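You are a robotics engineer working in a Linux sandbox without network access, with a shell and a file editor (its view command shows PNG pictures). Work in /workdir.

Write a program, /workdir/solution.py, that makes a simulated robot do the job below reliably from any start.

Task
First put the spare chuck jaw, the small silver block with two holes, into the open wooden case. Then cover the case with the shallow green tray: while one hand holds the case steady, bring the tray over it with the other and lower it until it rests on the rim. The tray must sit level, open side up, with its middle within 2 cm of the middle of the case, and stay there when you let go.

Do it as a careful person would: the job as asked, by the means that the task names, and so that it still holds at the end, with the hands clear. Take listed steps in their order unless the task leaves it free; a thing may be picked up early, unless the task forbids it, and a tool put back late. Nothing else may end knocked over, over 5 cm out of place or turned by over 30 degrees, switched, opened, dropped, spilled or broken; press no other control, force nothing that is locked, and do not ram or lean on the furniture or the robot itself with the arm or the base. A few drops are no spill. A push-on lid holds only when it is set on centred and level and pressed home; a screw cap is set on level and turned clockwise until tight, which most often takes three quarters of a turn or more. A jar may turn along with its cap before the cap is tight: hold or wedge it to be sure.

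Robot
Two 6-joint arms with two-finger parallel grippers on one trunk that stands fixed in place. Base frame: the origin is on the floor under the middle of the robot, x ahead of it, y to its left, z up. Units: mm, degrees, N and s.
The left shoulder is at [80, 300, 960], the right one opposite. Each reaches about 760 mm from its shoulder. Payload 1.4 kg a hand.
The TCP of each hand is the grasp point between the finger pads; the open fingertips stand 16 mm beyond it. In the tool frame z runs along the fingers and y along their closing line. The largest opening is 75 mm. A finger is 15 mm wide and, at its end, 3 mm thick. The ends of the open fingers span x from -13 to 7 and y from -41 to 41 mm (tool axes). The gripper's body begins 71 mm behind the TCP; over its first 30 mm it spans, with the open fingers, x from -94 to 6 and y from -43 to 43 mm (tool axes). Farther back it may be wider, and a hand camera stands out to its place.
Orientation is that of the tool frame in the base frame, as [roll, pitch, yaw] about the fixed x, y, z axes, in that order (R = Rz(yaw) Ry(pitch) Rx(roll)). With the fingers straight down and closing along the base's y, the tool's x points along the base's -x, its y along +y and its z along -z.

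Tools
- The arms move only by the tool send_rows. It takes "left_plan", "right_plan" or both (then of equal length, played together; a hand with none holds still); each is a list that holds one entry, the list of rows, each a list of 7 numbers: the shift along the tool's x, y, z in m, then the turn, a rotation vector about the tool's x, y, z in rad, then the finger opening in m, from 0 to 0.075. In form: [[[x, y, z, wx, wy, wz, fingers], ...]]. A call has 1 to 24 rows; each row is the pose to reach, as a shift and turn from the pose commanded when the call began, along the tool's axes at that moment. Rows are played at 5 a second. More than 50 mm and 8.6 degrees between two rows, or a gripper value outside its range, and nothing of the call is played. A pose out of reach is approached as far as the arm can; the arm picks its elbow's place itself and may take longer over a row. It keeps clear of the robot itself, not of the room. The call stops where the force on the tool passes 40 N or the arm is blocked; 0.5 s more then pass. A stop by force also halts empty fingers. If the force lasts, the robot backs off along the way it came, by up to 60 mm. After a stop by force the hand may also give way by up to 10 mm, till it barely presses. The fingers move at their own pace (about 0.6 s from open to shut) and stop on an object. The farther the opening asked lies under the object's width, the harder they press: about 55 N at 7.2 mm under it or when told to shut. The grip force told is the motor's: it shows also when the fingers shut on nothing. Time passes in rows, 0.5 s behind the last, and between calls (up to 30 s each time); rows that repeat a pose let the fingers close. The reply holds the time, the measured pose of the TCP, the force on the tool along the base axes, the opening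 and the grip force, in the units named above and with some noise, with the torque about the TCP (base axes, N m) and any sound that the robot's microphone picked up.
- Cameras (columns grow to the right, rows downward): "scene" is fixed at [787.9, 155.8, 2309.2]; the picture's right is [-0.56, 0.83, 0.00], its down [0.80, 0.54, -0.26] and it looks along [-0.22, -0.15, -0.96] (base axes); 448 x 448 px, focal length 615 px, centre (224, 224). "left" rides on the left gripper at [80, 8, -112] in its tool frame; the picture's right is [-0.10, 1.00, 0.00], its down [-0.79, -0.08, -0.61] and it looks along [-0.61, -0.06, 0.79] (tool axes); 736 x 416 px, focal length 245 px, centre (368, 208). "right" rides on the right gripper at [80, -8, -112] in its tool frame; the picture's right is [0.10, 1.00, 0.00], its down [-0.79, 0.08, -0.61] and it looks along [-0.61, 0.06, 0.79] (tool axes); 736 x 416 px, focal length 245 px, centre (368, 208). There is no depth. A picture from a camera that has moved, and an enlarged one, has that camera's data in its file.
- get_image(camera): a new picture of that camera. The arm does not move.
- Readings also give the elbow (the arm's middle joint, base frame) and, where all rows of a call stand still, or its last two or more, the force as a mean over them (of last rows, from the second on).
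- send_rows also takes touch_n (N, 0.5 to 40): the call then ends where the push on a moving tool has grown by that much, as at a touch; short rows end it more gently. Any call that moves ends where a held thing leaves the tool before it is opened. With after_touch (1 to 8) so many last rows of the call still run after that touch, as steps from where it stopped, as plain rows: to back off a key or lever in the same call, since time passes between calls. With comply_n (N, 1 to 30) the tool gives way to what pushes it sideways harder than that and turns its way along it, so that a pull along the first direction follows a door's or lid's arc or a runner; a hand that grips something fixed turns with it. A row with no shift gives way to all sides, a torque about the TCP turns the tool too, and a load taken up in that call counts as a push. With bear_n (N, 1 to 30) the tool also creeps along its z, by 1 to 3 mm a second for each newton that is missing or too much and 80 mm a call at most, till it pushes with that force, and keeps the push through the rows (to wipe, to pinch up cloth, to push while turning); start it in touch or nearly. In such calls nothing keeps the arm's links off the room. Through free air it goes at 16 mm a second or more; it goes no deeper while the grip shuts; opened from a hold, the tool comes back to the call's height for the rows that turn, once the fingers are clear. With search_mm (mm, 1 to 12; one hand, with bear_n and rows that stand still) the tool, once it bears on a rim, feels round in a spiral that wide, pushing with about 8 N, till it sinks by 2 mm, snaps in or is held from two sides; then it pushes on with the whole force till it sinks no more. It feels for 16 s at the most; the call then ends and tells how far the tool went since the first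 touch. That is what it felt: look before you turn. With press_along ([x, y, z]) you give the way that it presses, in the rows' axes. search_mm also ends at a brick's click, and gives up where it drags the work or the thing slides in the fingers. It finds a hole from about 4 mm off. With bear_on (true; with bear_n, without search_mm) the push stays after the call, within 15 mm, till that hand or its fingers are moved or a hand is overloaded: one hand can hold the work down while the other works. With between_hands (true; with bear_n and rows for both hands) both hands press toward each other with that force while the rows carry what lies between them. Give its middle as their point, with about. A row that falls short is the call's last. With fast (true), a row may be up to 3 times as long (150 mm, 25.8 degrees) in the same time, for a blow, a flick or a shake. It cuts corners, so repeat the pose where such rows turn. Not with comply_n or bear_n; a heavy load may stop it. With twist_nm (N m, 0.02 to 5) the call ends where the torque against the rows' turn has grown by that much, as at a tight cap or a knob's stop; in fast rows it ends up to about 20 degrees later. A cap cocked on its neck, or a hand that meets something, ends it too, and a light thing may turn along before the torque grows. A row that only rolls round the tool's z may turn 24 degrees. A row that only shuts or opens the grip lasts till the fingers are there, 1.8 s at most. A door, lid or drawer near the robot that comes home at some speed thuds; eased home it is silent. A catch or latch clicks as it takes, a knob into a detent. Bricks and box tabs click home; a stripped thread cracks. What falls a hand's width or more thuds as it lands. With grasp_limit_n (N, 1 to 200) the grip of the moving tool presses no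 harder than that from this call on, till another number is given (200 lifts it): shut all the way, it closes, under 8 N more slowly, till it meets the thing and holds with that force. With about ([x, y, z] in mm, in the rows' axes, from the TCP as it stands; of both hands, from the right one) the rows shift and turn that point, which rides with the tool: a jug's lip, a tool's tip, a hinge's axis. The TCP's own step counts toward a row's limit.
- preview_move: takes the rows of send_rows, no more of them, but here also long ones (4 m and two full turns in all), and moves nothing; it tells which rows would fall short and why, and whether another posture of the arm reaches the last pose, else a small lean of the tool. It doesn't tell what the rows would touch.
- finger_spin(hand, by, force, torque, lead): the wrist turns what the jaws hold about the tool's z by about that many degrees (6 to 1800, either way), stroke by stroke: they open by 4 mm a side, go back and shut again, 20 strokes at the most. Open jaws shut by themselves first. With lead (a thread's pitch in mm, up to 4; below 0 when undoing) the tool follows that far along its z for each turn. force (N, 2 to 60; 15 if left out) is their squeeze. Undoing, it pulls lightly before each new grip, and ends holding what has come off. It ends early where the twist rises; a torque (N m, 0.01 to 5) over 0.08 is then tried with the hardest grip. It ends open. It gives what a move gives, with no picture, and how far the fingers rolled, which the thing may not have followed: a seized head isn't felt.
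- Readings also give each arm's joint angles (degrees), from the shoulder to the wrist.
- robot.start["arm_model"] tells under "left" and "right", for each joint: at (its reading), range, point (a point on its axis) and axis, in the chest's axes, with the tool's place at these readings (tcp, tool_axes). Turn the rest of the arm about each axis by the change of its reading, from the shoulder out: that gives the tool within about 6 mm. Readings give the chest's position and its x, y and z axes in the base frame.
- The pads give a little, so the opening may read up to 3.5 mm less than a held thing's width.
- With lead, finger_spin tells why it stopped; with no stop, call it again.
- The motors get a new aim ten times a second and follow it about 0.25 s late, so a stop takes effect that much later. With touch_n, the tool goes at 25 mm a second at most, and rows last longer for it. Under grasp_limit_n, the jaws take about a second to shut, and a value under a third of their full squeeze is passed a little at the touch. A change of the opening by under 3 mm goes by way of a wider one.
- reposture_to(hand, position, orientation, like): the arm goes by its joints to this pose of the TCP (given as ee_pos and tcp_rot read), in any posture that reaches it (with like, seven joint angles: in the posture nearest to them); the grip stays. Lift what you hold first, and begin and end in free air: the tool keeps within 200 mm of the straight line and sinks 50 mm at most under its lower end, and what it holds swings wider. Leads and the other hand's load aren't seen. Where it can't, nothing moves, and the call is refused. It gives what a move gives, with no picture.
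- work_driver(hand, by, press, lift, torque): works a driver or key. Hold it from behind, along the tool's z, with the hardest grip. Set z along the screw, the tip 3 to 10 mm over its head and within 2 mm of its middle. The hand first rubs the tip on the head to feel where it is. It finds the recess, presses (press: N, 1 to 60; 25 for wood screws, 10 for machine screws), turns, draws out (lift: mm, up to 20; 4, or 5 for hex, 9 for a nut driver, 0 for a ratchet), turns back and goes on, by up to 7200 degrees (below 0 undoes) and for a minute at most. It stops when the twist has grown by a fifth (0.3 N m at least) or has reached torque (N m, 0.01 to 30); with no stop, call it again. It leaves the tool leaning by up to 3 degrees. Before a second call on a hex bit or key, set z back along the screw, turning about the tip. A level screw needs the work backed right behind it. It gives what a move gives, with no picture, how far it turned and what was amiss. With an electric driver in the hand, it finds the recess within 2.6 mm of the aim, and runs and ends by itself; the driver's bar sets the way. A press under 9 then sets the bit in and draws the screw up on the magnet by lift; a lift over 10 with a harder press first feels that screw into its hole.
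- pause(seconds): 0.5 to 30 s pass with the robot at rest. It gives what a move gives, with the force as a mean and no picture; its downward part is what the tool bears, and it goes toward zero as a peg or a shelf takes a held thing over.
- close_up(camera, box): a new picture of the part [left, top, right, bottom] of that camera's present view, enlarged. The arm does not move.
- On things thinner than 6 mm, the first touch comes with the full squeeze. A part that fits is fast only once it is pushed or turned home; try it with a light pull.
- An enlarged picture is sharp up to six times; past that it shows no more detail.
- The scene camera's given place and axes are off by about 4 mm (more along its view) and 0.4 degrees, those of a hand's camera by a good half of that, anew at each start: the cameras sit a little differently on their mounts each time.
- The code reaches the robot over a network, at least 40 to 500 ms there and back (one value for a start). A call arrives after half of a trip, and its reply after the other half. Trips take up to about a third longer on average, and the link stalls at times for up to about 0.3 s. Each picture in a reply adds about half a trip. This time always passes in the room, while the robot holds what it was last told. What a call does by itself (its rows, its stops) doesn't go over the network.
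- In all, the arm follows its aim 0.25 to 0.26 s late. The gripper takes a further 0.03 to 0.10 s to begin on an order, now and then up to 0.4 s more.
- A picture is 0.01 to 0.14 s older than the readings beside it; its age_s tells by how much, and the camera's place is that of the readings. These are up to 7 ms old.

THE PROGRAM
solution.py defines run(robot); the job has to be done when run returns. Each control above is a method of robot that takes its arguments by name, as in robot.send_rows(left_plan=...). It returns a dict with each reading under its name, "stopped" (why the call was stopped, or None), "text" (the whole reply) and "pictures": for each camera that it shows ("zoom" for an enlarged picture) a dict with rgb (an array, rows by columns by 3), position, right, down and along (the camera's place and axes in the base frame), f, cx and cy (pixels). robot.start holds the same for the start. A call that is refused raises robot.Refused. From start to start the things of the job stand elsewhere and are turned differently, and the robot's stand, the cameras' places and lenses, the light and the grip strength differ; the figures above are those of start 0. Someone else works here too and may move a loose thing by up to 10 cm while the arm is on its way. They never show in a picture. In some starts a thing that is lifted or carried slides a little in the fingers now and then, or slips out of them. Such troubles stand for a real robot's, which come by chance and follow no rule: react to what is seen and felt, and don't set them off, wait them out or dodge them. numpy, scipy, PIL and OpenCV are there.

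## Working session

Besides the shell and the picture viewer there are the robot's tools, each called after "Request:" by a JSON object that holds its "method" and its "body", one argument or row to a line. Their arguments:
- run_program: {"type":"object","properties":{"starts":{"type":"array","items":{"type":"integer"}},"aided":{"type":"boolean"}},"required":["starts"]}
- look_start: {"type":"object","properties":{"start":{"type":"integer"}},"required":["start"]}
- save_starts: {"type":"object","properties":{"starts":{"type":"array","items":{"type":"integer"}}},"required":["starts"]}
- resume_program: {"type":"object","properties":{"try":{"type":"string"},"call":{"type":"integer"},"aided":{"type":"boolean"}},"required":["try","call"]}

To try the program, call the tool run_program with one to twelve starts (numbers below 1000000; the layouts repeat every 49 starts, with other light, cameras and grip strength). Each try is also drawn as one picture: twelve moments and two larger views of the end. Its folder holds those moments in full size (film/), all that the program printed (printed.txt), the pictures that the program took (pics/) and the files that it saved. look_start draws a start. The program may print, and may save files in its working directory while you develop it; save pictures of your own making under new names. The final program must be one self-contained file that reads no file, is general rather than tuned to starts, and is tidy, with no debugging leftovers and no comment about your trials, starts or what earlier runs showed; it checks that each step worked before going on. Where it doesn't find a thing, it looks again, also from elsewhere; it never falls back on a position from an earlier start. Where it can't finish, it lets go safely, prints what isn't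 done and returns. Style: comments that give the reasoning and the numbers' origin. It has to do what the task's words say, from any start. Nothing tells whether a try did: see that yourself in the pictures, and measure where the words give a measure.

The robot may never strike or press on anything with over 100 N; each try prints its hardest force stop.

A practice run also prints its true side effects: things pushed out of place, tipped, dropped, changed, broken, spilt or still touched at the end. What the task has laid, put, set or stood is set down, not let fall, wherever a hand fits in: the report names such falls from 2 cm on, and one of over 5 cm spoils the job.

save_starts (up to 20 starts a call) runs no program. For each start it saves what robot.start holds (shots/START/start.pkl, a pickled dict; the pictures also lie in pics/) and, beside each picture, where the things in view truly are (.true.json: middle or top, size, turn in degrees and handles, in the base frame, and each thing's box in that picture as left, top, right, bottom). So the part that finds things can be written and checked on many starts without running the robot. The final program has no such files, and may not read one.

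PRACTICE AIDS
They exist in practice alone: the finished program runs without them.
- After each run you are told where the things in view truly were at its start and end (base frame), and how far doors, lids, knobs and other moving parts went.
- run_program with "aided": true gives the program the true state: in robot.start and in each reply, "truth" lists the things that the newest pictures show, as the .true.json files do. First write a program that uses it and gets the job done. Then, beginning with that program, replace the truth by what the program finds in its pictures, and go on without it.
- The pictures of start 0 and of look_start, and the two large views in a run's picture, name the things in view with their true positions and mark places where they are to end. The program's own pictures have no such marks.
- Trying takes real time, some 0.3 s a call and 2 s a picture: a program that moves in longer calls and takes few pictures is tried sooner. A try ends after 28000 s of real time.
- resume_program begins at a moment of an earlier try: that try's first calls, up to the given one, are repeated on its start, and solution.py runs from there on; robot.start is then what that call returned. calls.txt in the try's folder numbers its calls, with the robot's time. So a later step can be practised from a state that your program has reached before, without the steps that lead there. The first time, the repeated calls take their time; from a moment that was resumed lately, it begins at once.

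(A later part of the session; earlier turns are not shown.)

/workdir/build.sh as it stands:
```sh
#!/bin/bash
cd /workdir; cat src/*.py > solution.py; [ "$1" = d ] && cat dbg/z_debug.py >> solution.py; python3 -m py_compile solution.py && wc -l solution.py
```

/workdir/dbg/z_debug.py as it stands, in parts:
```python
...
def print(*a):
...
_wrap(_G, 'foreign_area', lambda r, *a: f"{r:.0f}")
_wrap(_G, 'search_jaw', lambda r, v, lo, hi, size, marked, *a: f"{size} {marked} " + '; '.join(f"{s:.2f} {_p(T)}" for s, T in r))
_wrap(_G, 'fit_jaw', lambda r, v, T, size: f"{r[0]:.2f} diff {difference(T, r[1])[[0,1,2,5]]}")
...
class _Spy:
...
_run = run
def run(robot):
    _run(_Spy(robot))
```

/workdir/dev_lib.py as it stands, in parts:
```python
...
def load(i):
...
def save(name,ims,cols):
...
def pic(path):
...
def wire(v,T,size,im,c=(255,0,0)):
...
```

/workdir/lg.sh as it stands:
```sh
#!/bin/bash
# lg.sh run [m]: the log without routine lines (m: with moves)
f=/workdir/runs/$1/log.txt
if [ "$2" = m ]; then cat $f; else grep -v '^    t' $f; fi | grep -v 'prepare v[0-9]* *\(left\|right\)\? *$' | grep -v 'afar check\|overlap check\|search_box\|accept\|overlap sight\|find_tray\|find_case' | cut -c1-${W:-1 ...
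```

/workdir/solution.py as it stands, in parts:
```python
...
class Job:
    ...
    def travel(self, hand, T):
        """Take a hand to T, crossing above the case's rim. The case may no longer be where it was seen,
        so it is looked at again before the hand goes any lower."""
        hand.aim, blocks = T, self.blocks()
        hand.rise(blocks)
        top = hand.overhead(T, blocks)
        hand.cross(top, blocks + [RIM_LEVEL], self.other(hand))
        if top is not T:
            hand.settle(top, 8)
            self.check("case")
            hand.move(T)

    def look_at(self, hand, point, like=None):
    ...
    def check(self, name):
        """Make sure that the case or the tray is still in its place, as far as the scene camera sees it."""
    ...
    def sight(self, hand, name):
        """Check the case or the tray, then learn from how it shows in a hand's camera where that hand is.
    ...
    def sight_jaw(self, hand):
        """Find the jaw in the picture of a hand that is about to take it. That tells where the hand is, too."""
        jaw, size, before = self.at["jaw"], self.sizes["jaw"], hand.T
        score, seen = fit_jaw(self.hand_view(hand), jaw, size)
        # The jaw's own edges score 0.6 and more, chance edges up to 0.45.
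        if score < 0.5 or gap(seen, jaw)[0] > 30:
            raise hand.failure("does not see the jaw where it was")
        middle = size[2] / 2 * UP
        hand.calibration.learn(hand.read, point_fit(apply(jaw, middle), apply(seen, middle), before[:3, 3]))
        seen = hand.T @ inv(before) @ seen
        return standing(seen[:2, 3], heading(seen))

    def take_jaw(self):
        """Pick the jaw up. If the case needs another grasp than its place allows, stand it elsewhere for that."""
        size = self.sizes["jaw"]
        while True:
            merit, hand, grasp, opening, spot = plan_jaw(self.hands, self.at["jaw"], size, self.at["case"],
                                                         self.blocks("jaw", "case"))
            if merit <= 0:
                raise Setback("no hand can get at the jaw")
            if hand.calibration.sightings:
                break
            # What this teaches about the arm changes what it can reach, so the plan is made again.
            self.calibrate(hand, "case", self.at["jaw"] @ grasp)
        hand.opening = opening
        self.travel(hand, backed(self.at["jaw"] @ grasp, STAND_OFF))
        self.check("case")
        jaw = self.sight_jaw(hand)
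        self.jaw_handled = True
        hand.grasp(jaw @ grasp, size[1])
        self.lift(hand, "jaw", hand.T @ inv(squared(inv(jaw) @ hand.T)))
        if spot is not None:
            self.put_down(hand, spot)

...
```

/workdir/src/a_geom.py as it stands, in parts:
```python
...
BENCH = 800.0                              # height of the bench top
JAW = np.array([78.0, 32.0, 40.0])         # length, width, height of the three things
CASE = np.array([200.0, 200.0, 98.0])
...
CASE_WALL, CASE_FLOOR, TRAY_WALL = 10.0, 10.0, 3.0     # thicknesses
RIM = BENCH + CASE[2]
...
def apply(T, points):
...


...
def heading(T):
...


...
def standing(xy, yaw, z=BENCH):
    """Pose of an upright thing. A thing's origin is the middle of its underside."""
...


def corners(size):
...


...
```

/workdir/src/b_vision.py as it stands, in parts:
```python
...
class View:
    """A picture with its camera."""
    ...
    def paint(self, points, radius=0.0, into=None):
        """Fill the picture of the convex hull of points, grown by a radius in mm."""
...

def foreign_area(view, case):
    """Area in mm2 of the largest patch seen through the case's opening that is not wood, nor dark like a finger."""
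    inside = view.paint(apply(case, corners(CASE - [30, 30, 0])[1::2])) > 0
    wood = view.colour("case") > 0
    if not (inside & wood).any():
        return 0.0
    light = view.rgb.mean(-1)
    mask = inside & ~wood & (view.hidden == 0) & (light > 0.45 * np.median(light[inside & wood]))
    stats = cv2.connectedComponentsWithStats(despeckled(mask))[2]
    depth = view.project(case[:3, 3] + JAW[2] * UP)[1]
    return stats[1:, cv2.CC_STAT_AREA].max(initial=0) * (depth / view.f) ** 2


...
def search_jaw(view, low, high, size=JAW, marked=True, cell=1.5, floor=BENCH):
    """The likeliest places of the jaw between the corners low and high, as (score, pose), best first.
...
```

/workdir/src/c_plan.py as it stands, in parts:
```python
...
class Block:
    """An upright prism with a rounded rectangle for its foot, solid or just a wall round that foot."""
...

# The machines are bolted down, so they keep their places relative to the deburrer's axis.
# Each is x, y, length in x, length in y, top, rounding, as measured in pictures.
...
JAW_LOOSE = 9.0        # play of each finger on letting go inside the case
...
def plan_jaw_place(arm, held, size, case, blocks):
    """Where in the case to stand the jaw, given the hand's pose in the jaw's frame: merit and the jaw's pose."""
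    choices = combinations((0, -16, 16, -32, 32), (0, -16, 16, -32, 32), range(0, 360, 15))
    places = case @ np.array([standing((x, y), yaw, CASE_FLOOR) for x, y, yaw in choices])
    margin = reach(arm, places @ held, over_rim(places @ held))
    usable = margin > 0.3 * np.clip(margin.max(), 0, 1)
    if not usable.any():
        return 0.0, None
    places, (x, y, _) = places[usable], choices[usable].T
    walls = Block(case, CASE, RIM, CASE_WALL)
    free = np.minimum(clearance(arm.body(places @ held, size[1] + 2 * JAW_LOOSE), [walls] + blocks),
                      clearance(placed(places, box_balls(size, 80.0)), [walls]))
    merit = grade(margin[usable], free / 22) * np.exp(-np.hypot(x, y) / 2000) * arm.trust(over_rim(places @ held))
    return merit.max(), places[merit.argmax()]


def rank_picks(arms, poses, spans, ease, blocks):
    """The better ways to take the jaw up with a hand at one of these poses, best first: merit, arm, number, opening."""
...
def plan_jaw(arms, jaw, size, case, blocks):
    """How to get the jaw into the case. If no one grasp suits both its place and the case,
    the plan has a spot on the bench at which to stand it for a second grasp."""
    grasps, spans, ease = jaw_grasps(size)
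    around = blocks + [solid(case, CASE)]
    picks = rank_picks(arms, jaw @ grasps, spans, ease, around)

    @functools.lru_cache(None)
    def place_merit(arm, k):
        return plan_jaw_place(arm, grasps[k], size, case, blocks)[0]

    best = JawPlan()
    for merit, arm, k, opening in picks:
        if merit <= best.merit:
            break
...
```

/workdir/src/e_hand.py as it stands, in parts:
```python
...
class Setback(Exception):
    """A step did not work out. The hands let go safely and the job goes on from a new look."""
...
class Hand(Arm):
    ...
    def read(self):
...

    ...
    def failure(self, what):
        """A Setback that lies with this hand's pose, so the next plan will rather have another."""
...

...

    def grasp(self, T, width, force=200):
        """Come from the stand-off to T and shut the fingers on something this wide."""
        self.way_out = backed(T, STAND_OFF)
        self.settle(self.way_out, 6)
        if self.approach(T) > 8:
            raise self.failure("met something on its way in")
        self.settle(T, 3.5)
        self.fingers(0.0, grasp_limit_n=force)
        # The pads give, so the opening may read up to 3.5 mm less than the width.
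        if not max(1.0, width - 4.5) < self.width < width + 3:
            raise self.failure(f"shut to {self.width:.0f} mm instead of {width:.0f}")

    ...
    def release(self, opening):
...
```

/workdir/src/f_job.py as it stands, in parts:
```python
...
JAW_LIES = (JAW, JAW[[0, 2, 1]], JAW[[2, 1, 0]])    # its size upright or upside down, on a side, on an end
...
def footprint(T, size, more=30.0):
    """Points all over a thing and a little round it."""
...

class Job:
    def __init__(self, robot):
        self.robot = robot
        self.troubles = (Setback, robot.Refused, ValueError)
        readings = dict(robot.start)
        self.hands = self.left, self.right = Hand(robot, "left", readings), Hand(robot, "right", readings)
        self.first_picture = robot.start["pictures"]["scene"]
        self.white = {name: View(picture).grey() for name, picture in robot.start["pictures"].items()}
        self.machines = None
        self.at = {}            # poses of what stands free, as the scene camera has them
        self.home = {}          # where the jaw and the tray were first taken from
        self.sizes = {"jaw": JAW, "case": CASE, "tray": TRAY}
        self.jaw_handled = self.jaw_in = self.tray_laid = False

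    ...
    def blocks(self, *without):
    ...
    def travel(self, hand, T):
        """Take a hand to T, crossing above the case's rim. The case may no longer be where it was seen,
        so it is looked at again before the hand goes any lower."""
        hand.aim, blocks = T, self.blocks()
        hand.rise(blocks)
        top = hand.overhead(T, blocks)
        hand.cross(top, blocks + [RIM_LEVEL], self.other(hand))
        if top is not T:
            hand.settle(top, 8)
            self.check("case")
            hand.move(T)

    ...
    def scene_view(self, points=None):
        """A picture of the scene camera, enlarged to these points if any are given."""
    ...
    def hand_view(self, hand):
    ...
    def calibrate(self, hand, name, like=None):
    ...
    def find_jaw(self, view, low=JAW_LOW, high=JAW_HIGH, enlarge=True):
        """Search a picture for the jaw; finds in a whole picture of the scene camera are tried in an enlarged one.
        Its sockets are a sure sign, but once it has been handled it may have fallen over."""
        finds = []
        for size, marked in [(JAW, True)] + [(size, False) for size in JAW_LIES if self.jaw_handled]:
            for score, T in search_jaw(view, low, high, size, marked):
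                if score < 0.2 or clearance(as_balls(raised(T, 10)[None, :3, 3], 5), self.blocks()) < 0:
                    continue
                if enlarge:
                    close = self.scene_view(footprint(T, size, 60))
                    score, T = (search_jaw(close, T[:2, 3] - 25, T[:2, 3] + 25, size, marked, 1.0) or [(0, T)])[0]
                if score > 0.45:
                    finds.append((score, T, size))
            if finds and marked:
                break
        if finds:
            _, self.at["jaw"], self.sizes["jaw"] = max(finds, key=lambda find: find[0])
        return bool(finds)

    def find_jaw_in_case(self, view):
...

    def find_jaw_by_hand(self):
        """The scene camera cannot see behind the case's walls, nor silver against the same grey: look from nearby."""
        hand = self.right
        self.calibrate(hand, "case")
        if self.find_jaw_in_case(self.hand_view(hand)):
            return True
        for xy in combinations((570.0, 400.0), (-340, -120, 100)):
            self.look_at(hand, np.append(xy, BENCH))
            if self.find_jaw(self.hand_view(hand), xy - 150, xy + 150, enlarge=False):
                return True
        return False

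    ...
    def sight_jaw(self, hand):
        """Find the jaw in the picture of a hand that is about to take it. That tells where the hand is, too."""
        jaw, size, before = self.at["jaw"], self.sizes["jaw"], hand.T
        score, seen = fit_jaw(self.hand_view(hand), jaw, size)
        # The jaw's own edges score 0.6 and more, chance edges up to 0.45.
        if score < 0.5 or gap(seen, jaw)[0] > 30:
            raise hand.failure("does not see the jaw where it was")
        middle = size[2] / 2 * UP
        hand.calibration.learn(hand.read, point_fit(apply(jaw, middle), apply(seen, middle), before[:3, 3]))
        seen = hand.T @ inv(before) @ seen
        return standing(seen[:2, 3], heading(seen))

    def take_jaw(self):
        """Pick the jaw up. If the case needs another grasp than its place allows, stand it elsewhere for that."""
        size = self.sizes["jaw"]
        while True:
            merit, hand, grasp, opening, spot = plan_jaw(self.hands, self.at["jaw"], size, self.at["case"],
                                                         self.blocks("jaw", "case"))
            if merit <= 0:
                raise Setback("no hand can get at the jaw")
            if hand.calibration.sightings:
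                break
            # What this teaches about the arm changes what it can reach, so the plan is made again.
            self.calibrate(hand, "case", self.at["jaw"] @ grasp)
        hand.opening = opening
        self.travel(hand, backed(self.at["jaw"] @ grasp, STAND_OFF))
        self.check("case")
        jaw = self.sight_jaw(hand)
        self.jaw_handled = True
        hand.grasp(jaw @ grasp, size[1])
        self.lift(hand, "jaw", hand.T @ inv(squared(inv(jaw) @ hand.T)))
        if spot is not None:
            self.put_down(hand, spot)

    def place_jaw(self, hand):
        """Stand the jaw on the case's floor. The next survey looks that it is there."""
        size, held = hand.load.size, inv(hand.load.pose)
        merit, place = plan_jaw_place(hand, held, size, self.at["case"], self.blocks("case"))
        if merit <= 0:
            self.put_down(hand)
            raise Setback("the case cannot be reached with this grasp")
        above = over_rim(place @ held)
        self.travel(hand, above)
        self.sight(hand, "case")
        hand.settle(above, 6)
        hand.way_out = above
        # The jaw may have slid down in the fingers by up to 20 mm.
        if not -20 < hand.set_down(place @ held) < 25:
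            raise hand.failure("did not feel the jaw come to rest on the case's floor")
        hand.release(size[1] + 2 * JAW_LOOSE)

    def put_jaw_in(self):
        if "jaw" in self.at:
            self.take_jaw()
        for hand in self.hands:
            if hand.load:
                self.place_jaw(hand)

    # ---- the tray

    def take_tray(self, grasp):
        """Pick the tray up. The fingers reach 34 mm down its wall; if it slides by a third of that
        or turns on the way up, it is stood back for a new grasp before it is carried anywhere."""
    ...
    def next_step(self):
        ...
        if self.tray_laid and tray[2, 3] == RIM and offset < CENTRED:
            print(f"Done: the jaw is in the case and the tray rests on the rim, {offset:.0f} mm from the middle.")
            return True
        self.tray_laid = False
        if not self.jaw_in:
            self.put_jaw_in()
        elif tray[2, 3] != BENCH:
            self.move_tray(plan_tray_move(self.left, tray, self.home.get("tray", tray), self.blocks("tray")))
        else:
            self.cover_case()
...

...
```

```bash
cd /workdir && python3 - <<'E'
def sub(f,a,b):
    s=open(f).read(); assert s.count(a)==1,(f,a[:60],s.count(a)); open(f,'w').write(s.replace(a,b))
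A,B,C,E,F=[f'src/{n}.py' for n in('a_geom','b_vision','c_plan','e_hand','f_job')]
sub(B,'''def foreign_area(view, case):
    """Area in mm2 of the largest patch seen through the case's opening that is not wood, nor dark like a finger."""
    inside = view.paint(apply(case, corners(CASE - [30, 30, 0])[1::2])) > 0
''','''def opening_of(view, case):
    """The pixels that are seen through the case's opening."""
    return view.paint(apply(case, corners(CASE - [26, 26, 0])[1::2])) > 0


def foreign_area(view, case):
    """Area in mm2 of the largest patch seen through the case's opening that is not wood, nor dark like a finger."""
    inside = opening_of(view, case)
''')
sub(C,'''# The machines are bolted''','''def walls_of(case):
    return Block(case, CASE, RIM, CASE_WALL)


# The machines are bolted''')
sub(C,'''    walls = Block(case, CASE, RIM, CASE_WALL)
''','''    walls = walls_of(case)
''')
sub(C,'''    picks = rank_picks(arms, jaw @ grasps, spans, ease, around)
''','''    picks = rank_picks(arms, jaw @ grasps, spans, ease, blocks + [walls_of(case)] if jaw[2, 3] > BENCH else around)
''')
sub(E,'''    def grasp(self, T, width, force=200):
        """Come from the stand-off to T and shut the fingers on something this wide."""''','''    def grasp(self, T, *widths, force=200):
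        """Come from the stand-off to T and shut the fingers on something that has one of these widths."""''')
sub(E,'''        if not max(1.0, width - 4.5) < self.width < width + 3:
            raise self.failure(f"shut to {self.width:.0f} mm instead of {width:.0f}")''','''        if not any(max(1.0, width - 4.5) < self.width < width + 3 for width in widths):
            raise self.failure(f"shut to {self.width:.0f} mm instead of {widths[0]:.0f}")''')
sub(F,"hand.grasp(jaw @ grasp, size[1])","hand.grasp(jaw @ grasp, *JAW[1:])")
sub(F,"        self.jaw_handled = True\n","        self.jaw_handled, self.jaw_set_down = True, False\n")
sub(F,"        hand.release(size[1] + 2 * JAW_LOOSE)\n","        self.jaw_set_down = True\n        hand.release(hand.width + 2 * JAW_LOOSE)\n")
sub(F,"self.jaw_handled = self.jaw_in = self.tray_laid = False","self.jaw_handled = self.jaw_in = self.jaw_set_down = self.tray_laid = False\n        self.retakes = 3        # tries left to pick up a jaw that has fallen into the case")
sub(F,"return standing(seen[:2, 3], heading(seen))","return standing(seen[:2, 3], heading(seen), jaw[2, 3])")
sub(F,'''        hand.aim, blocks = T, self.blocks()
''','''        hand.aim, blocks = T, self.blocks("case") + ([walls_of(self.at["case"])] if "case" in self.at else [])
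''')
sub(F,'''    def find_jaw_by_hand(self):''','''    def find_fallen_jaw(self, view):
        """Place the jaw on the case's floor, any way up. Nothing else lies there, so faint edges will do."""
        case = self.at["case"]
        view.hidden |= ~opening_of(view, case)
        finds = [(score, T, size) for size in JAW_LIES for score, T in
                 search_jaw(view, case[:2, 3] - 110, case[:2, 3] + 110, size, False, floor=BENCH + CASE_FLOOR) if score > 0.2]
        return self.note_jaw(finds)

    def find_jaw_by_hand(self):''')
sub(F,'''        if finds:
            _, self.at["jaw"], self.sizes["jaw"] = max(finds, key=lambda find: find[0])
        return bool(finds)
''','''        return self.note_jaw(finds)

    def note_jaw(self, finds):
        if finds:
            _, self.at["jaw"], self.sizes["jaw"] = max(finds, key=lambda find: find[0])
        return bool(finds)
''')
sub(F,'''    # ---- the tray
''','''    def retake_jaw(self):
        """The jaw has slipped and fallen into the case. It is to be set down, so take it up again for that."""
        self.retakes -= 1
        self.jaw_in = False
        if not self.find_fallen_jaw(self.scene_view(footprint(self.at["case"], CASE, 0))):
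            hand = self.hands[self.retakes % 2]       # each sees past another wall
            self.calibrate(hand, "case")
            if not self.find_fallen_jaw(self.hand_view(hand)):
                raise Setback("it does not show how the jaw lies in the case")
        self.put_jaw_in()

    # ---- the tray
''')
sub(F,'''            print(f"Done: the jaw is in the case and the tray rests on the rim, {offset:.0f} mm from the middle.")
''','''            print(f"Done: the jaw is in the case and the tray rests on the rim, {offset:.0f} mm from the middle.")
            if not self.jaw_set_down:
                print("Not as asked: the jaw fell into the case and could not be taken up again to be set down.")
''')
sub(F,'''            self.put_jaw_in()
        elif tray[2, 3] != BENCH:''','''            self.put_jaw_in()
        elif not self.jaw_set_down and self.retakes:
            self.retake_jaw()
        elif tray[2, 3] != BENCH:''')
sub('dbg/z_debug.py',"lambda r, v, lo, hi, size, marked, *a:","lambda r, v, lo, hi, size, marked, *a, **k:")
E
cat build.sh; grep -n '4[789]\.[0-9] s\|5[0-9]\.[0-9] s' runs/017_start36/calls.txt
```

```text
#!/bin/bash
cd /workdir; cat src/*.py > solution.py; [ "$1" = d ] && cat dbg/z_debug.py >> solution.py; python3 -m py_compile solution.py && wc -l solution.py
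26:26 47.8 s send_rows
27:27 48.9 s send_rows
28:28 50.5 s send_rows
29:29 52.0 s send_rows
30:30 53.2 s send_rows
31:31 54.5 s send_rows
32:32 59.1 s send_rows
33:33 59.4 s get_image
89:89 147.3 s send_rows
90:90 148.8 s send_rows
91:91 150.4 s send_rows
92:92 151.9 s send_rows
93:93 153.1 s send_rows
94:94 154.2 s send_rows
95:95 155.8 s send_rows
96:96 156.0 s get_image
97:97 158.6 s send_rows
```

```bash
cd /workdir && python3 - <<'E'
f='dbg/z_debug.py'; s=open(f).read()
s=s.replace('''    _run(_Spy(robot))
''','''    spy = _Spy(robot)
    if len(robot.start.get('pictures', {})) < 3:
        spy.start = dict(robot.pause(seconds=0.5))
        spy.start['pictures'] = {c: robot.get_image(camera=c)['pictures'][c] for c in ('scene', 'left', 'right')}
    _run(spy)
''')
open(f,'w').write(s)
E
cat > dbg/x_fell.py <<'E'
_init = Job.__init__
def _i(self, robot):
    _init(self, robot); self.jaw_handled = True; self.home['jaw'] = standing((430, -100), 0)
Job.__init__ = _i
E
./build.sh d; cat dbg/x_fell.py >> solution.py
```

```text
1883 solution.py
```

Request:
{"method": "resume_program", "body": {
  "try": "017_start36",
  "call": 32,
  "aided": true
}}

```text
start 36: the program ran to its end; ended at 355 s after 190 calls; force stops 0; side effects: soft jaw was dropped, not set down; soft chuck jaw was let fall 12 cm into its place; picture: runs/018_start36/film.png
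truly, at the start (base frame, mm): soft chuck jaw middle [428.0, 11.0, 820.0], turned 13.0 degrees; small wooden case middle [540.0, 152.0, 849.0], turned -180.0 degrees; finished parts tray middle [537.0, 531.0, 822.0], turned -90.0 degrees; deburrer switch middle [648.0, -190.0, 842.0], turned to -40.0 degrees (shut -40.0, open 40.0); gauge slide middle [688.0, 105.0, 845.0], slid to 0.0 (shut 0.0, open 56.0); deburring cone middle [740.0, -190.0, 918.0], turned to 0.0 degrees (shut 0.0, open 360.0); parts scale tare button middle [664.0, 555.0, 819.0], slid to -0.0 (shut 0.0, open 2.0); sponge middle [830.0, 192.0, 816.0]
truly, at the end (base frame, mm): soft chuck jaw middle [503.0, 191.0, 826.0], turned -84.0 degrees; small wooden case middle [539.0, 156.0, 849.0], turned 180.0 degrees; finished parts tray middle [544.0, 153.0, 920.0], turned 150.0 degrees; deburrer switch middle [648.0, -190.0, 842.0], turned to -40.0 degrees (shut -40.0, open 40.0)
truly, parts that move: deburrer switch turns from -40 (shut) to 40 (open) degrees: -40 at the start, -40 to -40 on the way, -40 at the end; gauge slide slides from 0 (shut) to 56 (open) mm: 0 at the start, 0 to 0 on the way, 0 at the end; deburring cone turns from 0 (shut) to 360 (open) degrees: 0 at the start, 0 to 0 on the way, 0 at the end; parts scale tare button slides from 0 (shut) to 2 (open) mm: -0 at the start, -0 to -0 on the way, -0 at the end; home key slides from 0 (shut) to 3 (open) mm: -0 at the start, -0 to -0 on the way, -0 at the end; chip conveyor key slides from 0 (shut) to 3 (open) mm: -0 at the start, -0 to -0 on the way, -0 at the end; lamp key slides from 0 (shut) to 3 (open) mm: -0 at the start, -0 to -0 on the way, -0 at the end; coolant key slides from 0 (shut) to 3 (open) mm: -0 at the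 start, -0 to -0 on the way, -0 at the end
Setback: the left hand does not see the jaw where it was.
Setback: the left hand shut to 0 mm instead of 32.
Setback: the left hand does not see the jaw where it was.
Setback: the tray has been moved.
Setback: the tray has slipped out of the left hand.
Done: the jaw is in the case and the tray rests on the rim, 4 mm from the middle.
Not as asked: the jaw fell into the case and could not be taken up again to be set down.
```

```bash
cd /workdir && ./lg.sh 018_start36 | head -52; cat > dev_x5.py <<'E'
from dev_lib import *
import sys
run=sys.argv[1]; ims=[]
ps=[p for p in sorted(glob.glob(run+'/pics/*.png')) if not p.split('/')[-1].startswith('000_')]
n=len(glob.glob(run+'/v*.pkl')); ps=ps[-n:]
for k in map(int,sys.argv[2:]):
    d=pickle.load(open(f'{run}/v{k:02d}.pkl','rb')); v=View(pic(ps[k-1])); v.T=d['T']
    im=v.rgb.copy()
    if 'jaw' in d['at']: wire(v,d['at']['jaw'],JAW,im)
    if 'case' in d['at']: wire(v,d['at']['case'],CASE,im,(0,0,255))
    print(k,[(t['centre'],t['yaw'],t['tilt']) for t in d['truth'] or [] if 'jaw' in t['name']])
    ims.append(im)
save('x1',ims,2)
E
```

```text
  foreign_area 2954
  survey case [537. 154. 800.] -0 | tray [534. 527. 800.] 90 in True
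  search_jaw [78. 32. 40.] False 0.85 [509. 187. 810.] 110
  search_jaw [78. 40. 32.] False 0.86 [512. 183. 810.] 110
  search_jaw [40. 32. 78.] False 0.71 [504. 183. 810.] 110; 0.66 [492. 217. 810.] 25
  plan_jaw 0.72 left lean 20 skew [ 9. -0.] x -12 op 66.0 spot None cpu 1.1
  cross left slack 17
  fit_outline case share 0.98 seen 636 diff [11.5 -0.7  6.7 -0.7 -2.8  0.6] tilt 2.9
  learn left [-1.5 -1.1 -4.2  0.5  2.3 -0.5]
  plan_jaw 0.72 left lean 20 skew [ 9. -0.] x -12 op 66.0 spot None cpu 1.1
  cross left slack 11
  fit_jaw 0.42 diff [  1.9 -13.2 -12.3   1.5]
Setback: the left hand does not see the jaw where it was.
  cross left slack 23
  foreign_area 2954
  survey case [537. 154. 800.] -0 | tray [534. 527. 800.] 90 in True
  search_jaw [78. 32. 40.] False 0.86 [509. 187. 810.] 110
  search_jaw [78. 40. 32.] False 0.87 [512. 183. 810.] 110
  search_jaw [40. 32. 78.] False 0.72 [504. 183. 810.] 110; 0.67 [492. 217. 810.] 25
  plan_jaw 0.49 left lean 21 skew [ 9.1 11.9] x -22 op 66.0 spot None cpu 1.1
  cross left slack 13
  fit_jaw 0.51 diff [  6.8 -20.8  -9.5   4. ]
  learn left [-5.4 11.8  2.1  1.9  3.  -0.9]
Setback: the left hand shut to 0 mm instead of 32.
  cross left slack 25
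  foreign_area 3071
  survey case [537. 154. 800.] -0 | tray [534. 527. 800.] 90 in True
  search_jaw [78. 32. 40.] False 0.89 [499. 191. 810.] 95
  search_jaw [78. 40. 32.] False 0.90 [501. 188. 810.] 95
  search_jaw [40. 32. 78.] False 0.72 [489. 187. 810.] 95; 0.21 [484. 223. 810.] 70
  plan_jaw 0.41 left lean 20 skew [ 9. -0.] x -22 op 58.0 spot None cpu 1.7
  cross left slack 7
  fit_jaw 0.43 diff [ -0.3 -15.8   0.9  -1. ]
Setback: the left hand does not see the jaw where it was.
  cross left slack 25
  foreign_area 3047
  survey case [537. 154. 800.] -0 | tray [534. 527. 800.] 90 in True
  plan_cover 0.79 lean 28 at [ 0.  82.5] goal [537. 154. 898.] -30 hold True
  cross right slack 40
  fit_outline case share 0.95 seen 764 diff [ 0.2  8.5 11.   1.4 -0.8  0.2] tilt 1.6
  learn right [ 2.1 -3.2 -7.7 -1.4  0.7 -0.2]
  cross left slack 13
  fit_outline case share 0.97 seen 708 diff [-1.6  2.6 -0.3  0.1 -0.1 -0.1] tilt 0.1
  learn left [-1.7 -0.5 -4.1  0.4  2.7 -0.6]
  cross left slack 38
  fit_outline tray share 0.98 seen 744 diff [-0.9  9.5  1.   0.7  0.9  0.1] tilt 1.2
  learn left [-9.1 -2.9 -3.8 -0.1  3.6 -0.6]
  plan_cover 0.79 lean 28 at [ 0.  82.5] goal [537. 154. 898.] -30 hold True
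  cross right slack 48
  fit_outline case share 0.99 seen 744 diff [ 1.9 -2.1 -1.5 -0.2 -0.1 -0.3] tilt 0.3
  learn right [ 0.4 -3.3 -6.5 -1.2  0.8  0. ]
  cross left slack 27
```

```bash
cd /workdir && grep -n 'prepare v0\|prepare v1[0-5]\|fit_jaw' runs/018_start36/log.txt | cut -c1-60 | head -20; python3 dev_x5.py runs/018_start36 3 5 7 11
```

```text
1:  prepare v01 
5:  prepare v02 
9:  prepare v03 
16:  prepare v04 
18:  prepare v05 left
25:  prepare v06 
28:  prepare v07 
31:  prepare v08 left
32:  fit_jaw 0.42 diff [  1.9 -13.2 -12.3   1.5]
37:  prepare v09 
41:  prepare v10 
45:  prepare v11 
53:  prepare v12 
56:  prepare v13 
58:  prepare v14 left
59:  fit_jaw 0.51 diff [  6.8 -20.8  -9.5   4. ]
77:  prepare v15 
98:  fit_jaw 0.43 diff [ -0.3 -15.8   0.9  -1. ]
3 [([514.0, 186.0, 826.0], -68.0, 90)]
5 [([514.0, 186.0, 826.0], -68.0, 90)]
7 [([514.0, 186.0, 826.0], -68.0, 90)]
11 [([514.0, 186.0, 826.0], -68.0, 90)]
```

```bash
cd /workdir && python3 dev_x5.py runs/018_start36 3 5 8 14
```

```text
3 [([514.0, 186.0, 826.0], -68.0, 90)]
5 [([514.0, 186.0, 826.0], -68.0, 90)]
8 [([514.0, 186.0, 826.0], -68.0, 90)]
14 [([514.0, 186.0, 826.0], -68.0, 90)]
```

View /workdir/pics/x1.png

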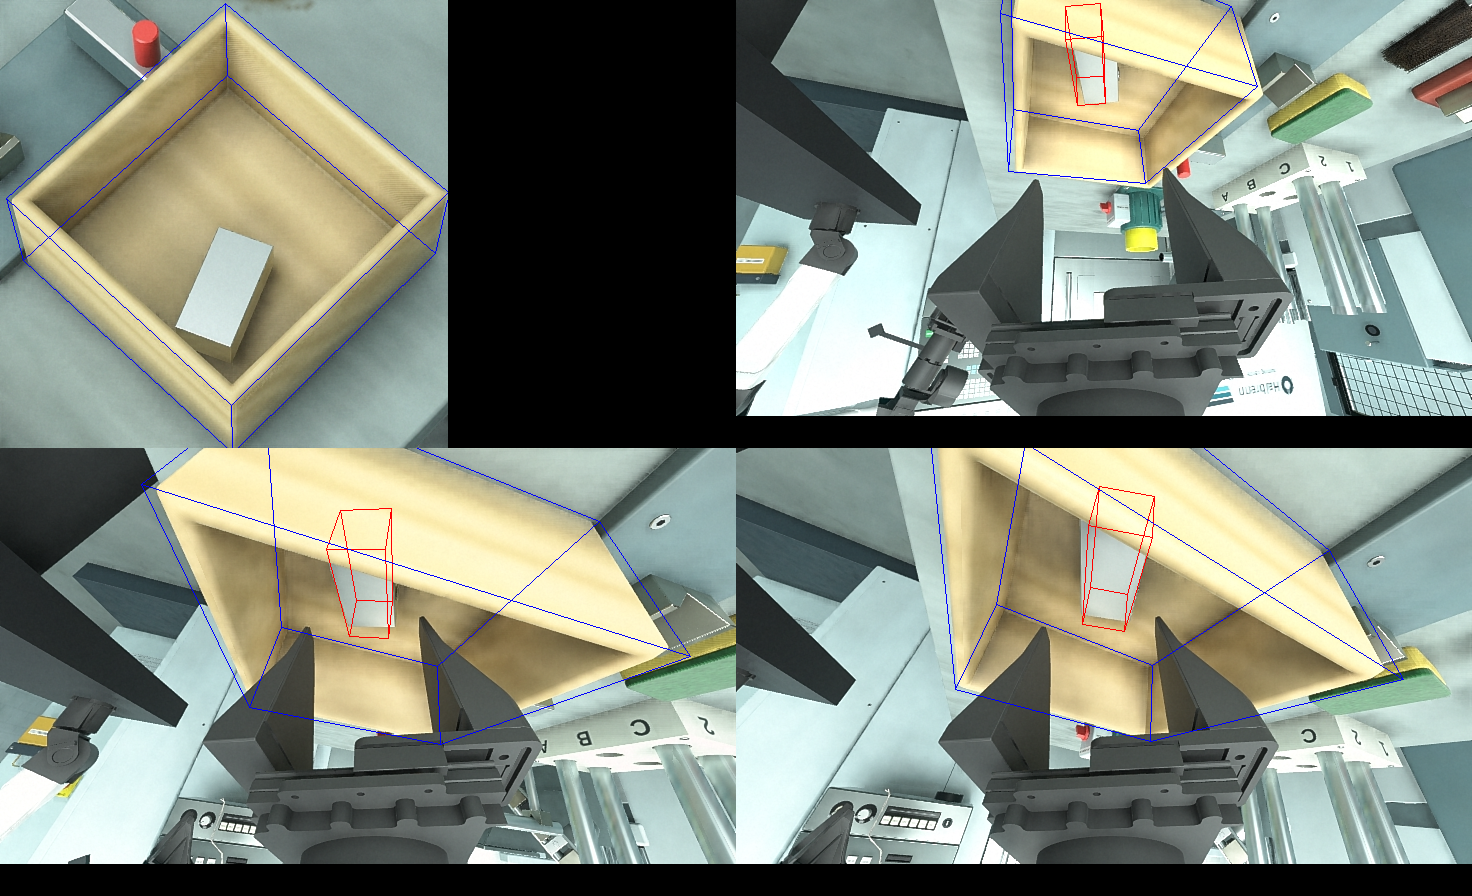

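```bash
cd /workdir && python3 - <<'E'
def sub(f,a,b):
    s=open(f).read(); assert s.count(a)==1,(f,a[:60],s.count(a)); open(f,'w').write(s.replace(a,b))
A,B,C,E,F=[f'src/{n}.py' for n in('a_geom','b_vision','c_plan','e_hand','f_job')]
sub(F,'''        """Find the jaw in the picture of a hand that is about to take it. That tells where the hand is, too."""
        jaw, size, before = self.at["jaw"], self.sizes["jaw"], hand.T
''','''        """Find the jaw in the picture of a hand that is about to take it. That tells where the hand is, too.
        Inside the case the near wall hides it from that camera; there the hand goes by the case."""
        jaw, size, before = self.at["jaw"], self.sizes["jaw"], hand.T
        if jaw[2, 3] > BENCH:
            self.sight(hand, "case")
            return jaw
        self.check("case")
''')
sub(F,'''        self.check("case")
        jaw = self.sight_jaw(hand)
''','''        jaw = self.sight_jaw(hand)
''')
sub(F,"return standing(seen[:2, 3], heading(seen), jaw[2, 3])","return standing(seen[:2, 3], heading(seen))")
sub(F,'''        """Place the jaw on the case's floor, any way up. Nothing else lies there, so faint edges will do."""''','''        """Place the jaw on the case's floor. Nothing else lies there, so faint edges will do.
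        Upright it looks much as on its side, and is taken to be so: that is the wider of the two."""''')
sub(F,"for size in JAW_LIES for score, T in\n","for size in JAW_LIES[1:] for score, T in\n")
E
./build.sh d; cat dbg/x_fell.py >> solution.py
```

```text
1888 solution.py
```

Request:
{"method": "resume_program", "body": {
  "try": "017_start36",
  "call": 32,
  "aided": true
}}

```text
start 36: the program ran to its end; ended at 274 s after 143 calls; force stops 0; side effects: soft jaw was dropped, not set down; soft chuck jaw was let fall 9 cm into its place; picture: runs/019_start36/film.png
truly, at the start (base frame, mm): soft chuck jaw middle [428.0, 11.0, 820.0], turned 13.0 degrees; small wooden case middle [540.0, 152.0, 849.0], turned -180.0 degrees; finished parts tray middle [537.0, 531.0, 822.0], turned -90.0 degrees; deburrer switch middle [648.0, -190.0, 842.0], turned to -40.0 degrees (shut -40.0, open 40.0); gauge slide middle [688.0, 105.0, 845.0], slid to 0.0 (shut 0.0, open 56.0); deburring cone middle [740.0, -190.0, 918.0], turned to 0.0 degrees (shut 0.0, open 360.0); parts scale tare button middle [664.0, 555.0, 819.0], slid to -0.0 (shut 0.0, open 2.0); sponge middle [830.0, 192.0, 816.0]
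truly, at the end (base frame, mm): soft chuck jaw middle [510.0, 153.0, 826.0], turned -1.0 degrees; small wooden case middle [539.0, 156.0, 849.0], turned 180.0 degrees; finished parts tray middle [545.0, 154.0, 920.0], turned 150.0 degrees; deburrer switch middle [648.0, -190.0, 842.0], turned to -40.0 degrees (shut -40.0, open 40.0)
truly, parts that move: deburrer switch turns from -40 (shut) to 40 (open) degrees: -40 at the start, -40 to -40 on the way, -40 at the end; gauge slide slides from 0 (shut) to 56 (open) mm: 0 at the start, 0 to 0 on the way, 0 at the end; deburring cone turns from 0 (shut) to 360 (open) degrees: 0 at the start, 0 to 0 on the way, 0 at the end; parts scale tare button slides from 0 (shut) to 2 (open) mm: -0 at the start, -0 to -0 on the way, -0 at the end; home key slides from 0 (shut) to 3 (open) mm: -0 at the start, -0 to -0 on the way, -0 at the end; chip conveyor key slides from 0 (shut) to 3 (open) mm: -0 at the start, -0 to -0 on the way, -0 at the end; lamp key slides from 0 (shut) to 3 (open) mm: -0 at the start, -0 to -0 on the way, -0 at the end; coolant key slides from 0 (shut) to 3 (open) mm: -0 at the start, -0 to -0 on the way, -0 at the end
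Setback: the tray has been moved.
Done: the jaw is in the case and the tray rests on the rim, 5 mm from the middle.
```

```bash
cd /workdir && W=150 ./lg.sh 019_start36 m | head -70
```

```text
  foreign_area 2946
  survey case [537. 154. 800.] -0 | tray [534. 527. 800.] 90 in True
  search_jaw [78. 40. 32.] False 0.86 [512. 183. 810.] 110
  search_jaw [40. 32. 78.] False 0.72 [503. 183. 810.] 115; 0.67 [492. 217. 810.] 25
  plan_jaw 0.72 left lean 20 skew [ 9. -0.] x -12 op 66.0 spot None cpu 1.0
    t69.3 l n22  at [ 496.  243. 1004.] err [ 4. -1. -4. -0.  1. -1.] F [-6. -1. -4.] w 74.8  
  cross left slack 17
  fit_outline case share 0.98 seen 632 diff [11.6 -0.9  6.6 -0.7 -2.8  0.7] tilt 2.9
  learn left [-1.5 -0.7 -4.1  0.5  2.3 -0.5]
  plan_jaw 0.72 left lean 20 skew [ 9. -0.] x -12 op 66.0 spot None cpu 1.0
    t72.9 l n5  at [470. 198. 953.] err [-2.  1. -1.  1.  0.  1.] F [-3.  0.  0.] w 65.8  
  cross left slack 11
    t75.2 l n6  at [516. 190. 888.] err [ 2.  1. -1.  0. -0.  0.] F [-8.  1. -2.] w 65.8  
  fit_outline case share 0.92 seen 492 diff [-0.5 -2.1 -2.4 -0.1 -0.6  0.2] tilt 0.6
  learn left [-1.5  1.7 -1.   0.8  2.4 -0.6]
    t77.6 l n4 T at [516. 188. 875.] err [ 1. -1.  4. -0. -1.  0.] F [ 7. -1.  2.] w 65.8  
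    t79.1 l n4 T at [514. 183. 858.] err [ 2. -1.  7. -0. -1.  0.] F [ 1.  1. -0.] w 65.8  
    t80.7 l n4 T at [518. 175. 853.] err [-2. -0. -5. -0.  1. -0.] F [ 4. -0.  0.] w 65.8  
    t82.2 l n4 T at [519. 173. 848.] err [-3. -0. -7.  0.  1.  0.] F [2. 0. 1.] w 65.8  
    t83.5 l n3 T at [517. 172. 840.] err [-1.  0. -1. -0.  0.  0.] F [1. 0. 2.] w 65.8  
    t85.2 l n1  at [518. 172. 839.] err [-1.  0.  1.  0. -0.  0.] F [ 2. -0.  2.] w 39.8  
    t86.7 l n4  at [515. 172. 873.] err [ 3. -1. 11. -0. -1.  0.] F [-7.  1. -3.] w 39.8  
  plan_jaw_place 0.93 [505. 154. 810.] 180
    t88.7 l n6  at [493. 176. 948.] err [-3.  1. 12. -0. -1. -0.] F [ 1.  0. -6.] w 39.8  
    t93.1 l n18  at [511. 155. 961.] err [ 8. -2. -4. -0. -1. -0.] F [-8.  3. -8.] w 39.6  
  cross left slack 22
  prepare v09  truth [500.0, 159.0, 948.0] yaw -1.0 tilt 89 | est [498. 156. 949.] yaw 180 tilt 1.3
  prepare v10 left truth [500.0, 159.0, 948.0] yaw -1.0 tilt 89 | est [498. 156. 949.] yaw 180 tilt 1.3
  fit_outline case share 0.94 seen 368 diff [ 4.6 -5.   1.2 -0.6 -1.4  0.4] tilt 1.5
  learn left [-2.6  5.5 -3.7  1.7  3.  -0.7]
    t95.0 l n2  at [519. 153. 956.] err [-1.  1.  1. -0. -0.  0.] F [ 8. -2. -1.] w 39.6  
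    t96.6 l n4 T at [518. 152. 943.] err [ 0.  1.  0. -0. -0. -0.] F [ 8. -2. -1.] w 39.6  
    t98.1 l n4 T at [519. 153. 930.] err [-0. -0.  1.  0. -0. -0.] F [ 7. -3. -1.] w 39.6  
    t99.6 l n4 T at [519. 153. 920.] err [-0.  0. -2.  0.  0. -0.] F [ 5. -2. -1.] w 39.6  
    t101.3 l n4 T at [518. 154. 908.] err [ 0. -1. -0.  0.  0. -0.] F [-3.  1. -4.] w 39.6  
    t102.8 l n4 T at [521. 153. 907.] err [ -2.   0. -11.   0.   1.  -0.] F [-6.  2. -4.] w 39.6  
    t104.3 l n4 T at [519. 152. 897.] err [-0.  1. -1.  0.  0.  0.] F [ 2. -0. -1.] w 39.6  
    t105.9 l n4 T at [518. 153. 884.] err [-0. -0.  1. -0. -0.  0.] F [-2.  0. -2.] w 39.6  
    t107.4 l n4 T at [518. 153. 872.] err [ 0.  1. -0. -0. -0.  0.] F [ 1.  0. -2.] w 39.6  
    t109.0 l n4 T at [519. 154. 862.] err [-0. -0. -2. -0.  0.  0.] F [-0. -0. -1.] w 39.6  
    t110.5 l n4 T at [519. 154. 849.] err [-1. -0.  1. -0.  0.  0.] F [ 1. -1. -0.] w 39.6  
    t112.1 l n4 T at [518. 153. 839.] err [-0.  0. -2.  0.  0. -0.] F [-2.  0.  1.] w 39.6  
    t113.6 l n4 T at [519. 153. 838.] err [ -1.   1. -11.   0.   0.  -0.] F [ 4. -2.  5.] w 39.6  
    t115.2 l n4 T at [520. 153. 836.] err [-2.  0. -9.  0.  0. -0.] F [ 3. -1.  9.] w 39.6  
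    t116.3 l n2  at [520. 153. 837.] err [ 0.  0. 15. -0. -0.  0.] F [1. 0. 2.] w 39.6  
  set_down -3.2
    t117.4 l n1  at [521. 153. 836.] err [-2.  0.  1.  0.  1. -0.] F [ 1. -1.  1.] w 57.6  
    t119.0 l n4 T at [521. 153. 841.] err [ 0.  0.  7. -0. -0.  0.] F [-3.  1. -1.] w 57.6  
    t120.5 l n4 T at [520. 154. 847.] err [ 1. -1.  6. -0. -1.  0.] F [-1.  0. -4.] w 57.6  
    t122.1 l n4 T at [520. 153. 859.] err [ 0.  0.  0. -0. -0.  0.] F [ 4. -2. -2.] w 57.6  
    t123.4 l n3 T at [522. 153. 867.] err [-1. -0. -1.  0.  0.  0.] F [ 3. -1. -1.] w 57.6  
    t125.5 l n6  at [518. 155. 961.] err [-0. -1. -4.  0.  1. -0.] F [-8.  2. -4.] w 57.6  
    t130.3 l n20  at [ 145.  537. 1043.] err [ 1. -2. -3. -0. -0. -0.] F [1. 1. 1.] w 57.6  
  cross left slack 24
  foreign_area 3040
  survey case [537. 153. 800.] -0 | tray [534. 527. 800.] 90 in True
  plan_cover 0.79 lean 28 at [ 0.  82.5] goal [537. 153. 898.] -30 hold True
    t136.0 r n18  at [ 385.  100. 1001.] err [ 0.  3. -4. -0. -0. -0.] F [-2. -3.  0.] w 34.3  
  cross right slack 40
  fit_outline case share 0.96 seen 768 diff [ 0.2  8.2 10.7  1.4 -0.7  0.1] tilt 1.5
  learn right [ 1.9 -3.3 -7.7 -1.3  0.6 -0.1]
    t142.1 l n22  at [488. 268. 978.] err [ 0.  0. -1. -0.  0. -0.] F [ 0. -1.  1.] w 37.6  
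  cross left slack 31
  fit_outline case share 0.97 seen 664 diff [ 0.2  1.4 -0.1  0.2 -0.4 -0.1] tilt 0.5
  learn left [-0.4 -2.1 -4.6  0.1  2.6 -0.5]
    t149.5 l n25  at [501. 403. 993.] err [ 0.  3. 10.  1. -1.  1.] F [ 2.  1. -1.] w 37.6  
    t150.8 l n3  at [504. 405. 960.] err [ -1.   0. -10.  -0.   1.  -0.] F [1. 0. 1.] w 37.6  
  cross left slack 37
  fit_outline tray share 1.00 seen 748 diff [ 6.1  6.9  0.3  0.4 -0.2  0. ] tilt 0.5
  learn left [-7.7 -4.7 -3.7  0.   3.8 -0.4]
```

```bash
cd /workdir && sed -n 20,27p runs/017_start36/calls.txt; cat > solution.py <<'E'
def run(robot):
    r=robot.get_image(camera='left')
    print(robot.start['left_ee_pos'],robot.start['left_grip_width'],[(t['centre'],t['yaw'],t['tilt']) for t in r['truth'] if 'jaw' in t['name']], [k for k in r if k not in('pictures','truth')][:8])
E
for r in runs/01[457]_*; do grep -h 'prepare v[0-9]* \(left\|right\) truth' $r/log.txt | awk -v r=${r#runs/} '{print r, $0}' ; done | python3 -c "
import sys,re
for l in sys.stdin:
    m=re.search(r'truth \[(.*?)\] yaw (\S+) tilt (\S+) \| est \[(.*?)\] yaw (\S+) tilt (\S+)',l)
    t=[float(x) for x in m[1].split(',')]; e=[float(x) for x in m[4].split()]
    if e[2]>935 and int(l.split()[2][1:])<30 and abs(float(m[2])-float(m[5]))%180<200: print(l.split()[0],l.split()[2],l.split()[3],[round(a-b) for a,b in zip(t,e)],m[3],m[6],round(e[2]))
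" | head -40
```

```text
20 36.2 s send_rows
21 37.5 s send_rows
22 38.6 s send_rows
23 40.0 s send_rows
24 41.5 s send_rows
25 43.7 s send_rows
26 47.8 s send_rows
27 48.9 s send_rows
014_start23 v10 right [-1, 1, 2] 2 1.4 961
014_start31 v10 right [10, 2, -1] 1 0.9 960
015_start15 v10 right [-2, -8, -4] 9 0.6 947
015_start15 v23 left [4, -11, -8] 2 2.4 948
015_start16 v10 right [17, 6, -7] 3 0.8 952
015_start16 v23 left [17, 4, -14] 4 3.1 951
015_start17 v10 right [-7, 1, -2] 0 1.1 959
015_start17 v23 left [-1, 1, 2] 3 3.4 951
015_start18 v16 right [1, 2, 2] 3 1.9 964
015_start18 v29 left [-2, 5, 1] 4 2.8 942
015_start19 v16 right [1, -9, -1] 1 0.9 963
015_start19 v29 left [3, -6, 0] 1 0.7 953
015_start20 v10 left [-3, 3, -3] 4 1.3 948
015_start22 v10 right [-2, 2, 0] 2 1.6 959
015_start22 v23 left [1, 1, -1] 3 2.8 948
015_start24 v16 right [0, -1, 0] 2 1.3 956
015_start24 v29 left [-8, 7, -25] 1 5.7 947
015_start25 v20 right [-1, -2, -5] 91 0.8 949
015_start34 v19 left [-2, 5, 1] 1 1.1 948
015_start36 v10 left [0, -5, -2] 2 0.6 954
015_start36 v25 left [-22, 6, -32] 4 5.3 965
015_start58 v11 right [6, -13, 3] 3 1.9 959
015_start58 v24 left [6, -6, -5] 4 3.0 950
017_start24 v10 right [-2, 0, -3] 2 1.5 951
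017_start26 v22 right [3, -5, -4] 4 1.3 961
017_start27 v16 right [-6, -5, -2] 2 1.1 948
017_start27 v29 left [-10, 1, 1] 4 2.5 956
017_start32 v25 right [-10, 3, -3] 5 1.0 956
017_start33 v10 left [-3, -2, 3] 2 0.7 949
017_start33 v25 left [1, -2, 1] 4 3.6 957
017_start35 v10 right [1, 0, -2] 1 1.5 957
017_start35 v23 left [10, 2, 1] 3 3.1 959
017_start38 v10 left [-8, -4, 4] 2 1.0 953
017_start38 v25 left [-8, 5, -15] 3 2.0 950
```

Request:
{"method": "resume_program", "body": {
  "try": "017_start36",
  "call": 24,
  "aided": true
}}

```text
start 36: the program ran to its end; ended at 42 s after 1 calls; force stops 0; side effects: soft jaw is still touched; picture: runs/020_start36/film.png
truly, at the start (base frame, mm): soft chuck jaw middle [428.0, 11.0, 820.0], turned 13.0 degrees; small wooden case middle [540.0, 152.0, 849.0], turned -180.0 degrees; finished parts tray middle [537.0, 531.0, 822.0], turned -90.0 degrees; deburrer switch middle [648.0, -190.0, 842.0], turned to -40.0 degrees (shut -40.0, open 40.0); gauge slide middle [688.0, 105.0, 845.0], slid to 0.0 (shut 0.0, open 56.0); deburring cone middle [740.0, -190.0, 918.0], turned to 0.0 degrees (shut 0.0, open 360.0); parts scale tare button middle [664.0, 555.0, 819.0], slid to -0.0 (shut 0.0, open 2.0); sponge middle [830.0, 192.0, 816.0]
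truly, at the end (base frame, mm): soft chuck jaw middle [422.0, 15.0, 821.0], turned 26.0 degrees; small wooden case middle [540.0, 152.0, 849.0], turned -180.0 degrees; finished parts tray middle [537.0, 531.0, 822.0], turned -90.0 degrees; gauge slide middle [688.0, 105.0, 845.0], slid to 0.0 (shut 0.0, open 56.0); deburrer switch middle [648.0, -190.0, 842.0], turned to -40.0 degrees (shut -40.0, open 40.0); home key middle [305.0, -709.0, 1073.0], slid to -0.0 (shut 0.0, open 3.0); chip conveyor key middle [328.0, -709.0, 1073.0], slid to -0.0 (shut 0.0, open 3.0); lamp key middle [351.0, -709.0, 1073.0], slid to -0.0 (shut 0.0, open 3.0); coolant key middle [373.0, -709.0, 1073.0], slid to -0.0 (shut 0.0, open 3.0); door key middle [396.0, -709.0, 1073.0], slid to -0.0 (shut 0.0, open 3.0); panel key on its tie wire middle [310.0, -718.0, 1119.0], turned to 0.0 degrees (shut 0.0, open 6.0); chuck key middle [419.0, -709.0, 1073.0], slid to -0.0 (shut 0.0, open 3.0); drives on key middle [458.0, -711.0, 1065.0], slid to -0.0 (shut 0.0, open 3.0); deburring cone middle [740.0, -190.0, 918.0], turned to 0.0 degrees (shut 0.0, open 360.0); way oil key middle [474.0, -730.0, 1176.0], slid to -0.0 (shut 0.0, open 3.0)
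truly, parts that move: deburrer switch turns from -40 (shut) to 40 (open) degrees: -40 at the start, -40 to -40 on the way, -40 at the end; gauge slide slides from 0 (shut) to 56 (open) mm: 0 at the start, 0 to 0 on the way, 0 at the end; deburring cone turns from 0 (shut) to 360 (open) degrees: 0 at the start, 0 to 0 on the way, 0 at the end; parts scale tare button slides from 0 (shut) to 2 (open) mm: -0 at the start, -0 to -0 on the way, -0 at the end; home key slides from 0 (shut) to 3 (open) mm: -0 at the start, -0 to -0 on the way, -0 at the end; chip conveyor key slides from 0 (shut) to 3 (open) mm: -0 at the start, -0 to -0 on the way, -0 at the end; lamp key slides from 0 (shut) to 3 (open) mm: -0 at the start, -0 to -0 on the way, -0 at the end; coolant key slides from 0 (shut) to 3 (open) mm: -0 at the start, -0 to -0 on the way, -0 at the end
[398.1, -7.1, 858.7] 31.5 [([423.0, 15.0, 820.0], 26.0, 1)] ['stopped', 'text', 'taken']
```

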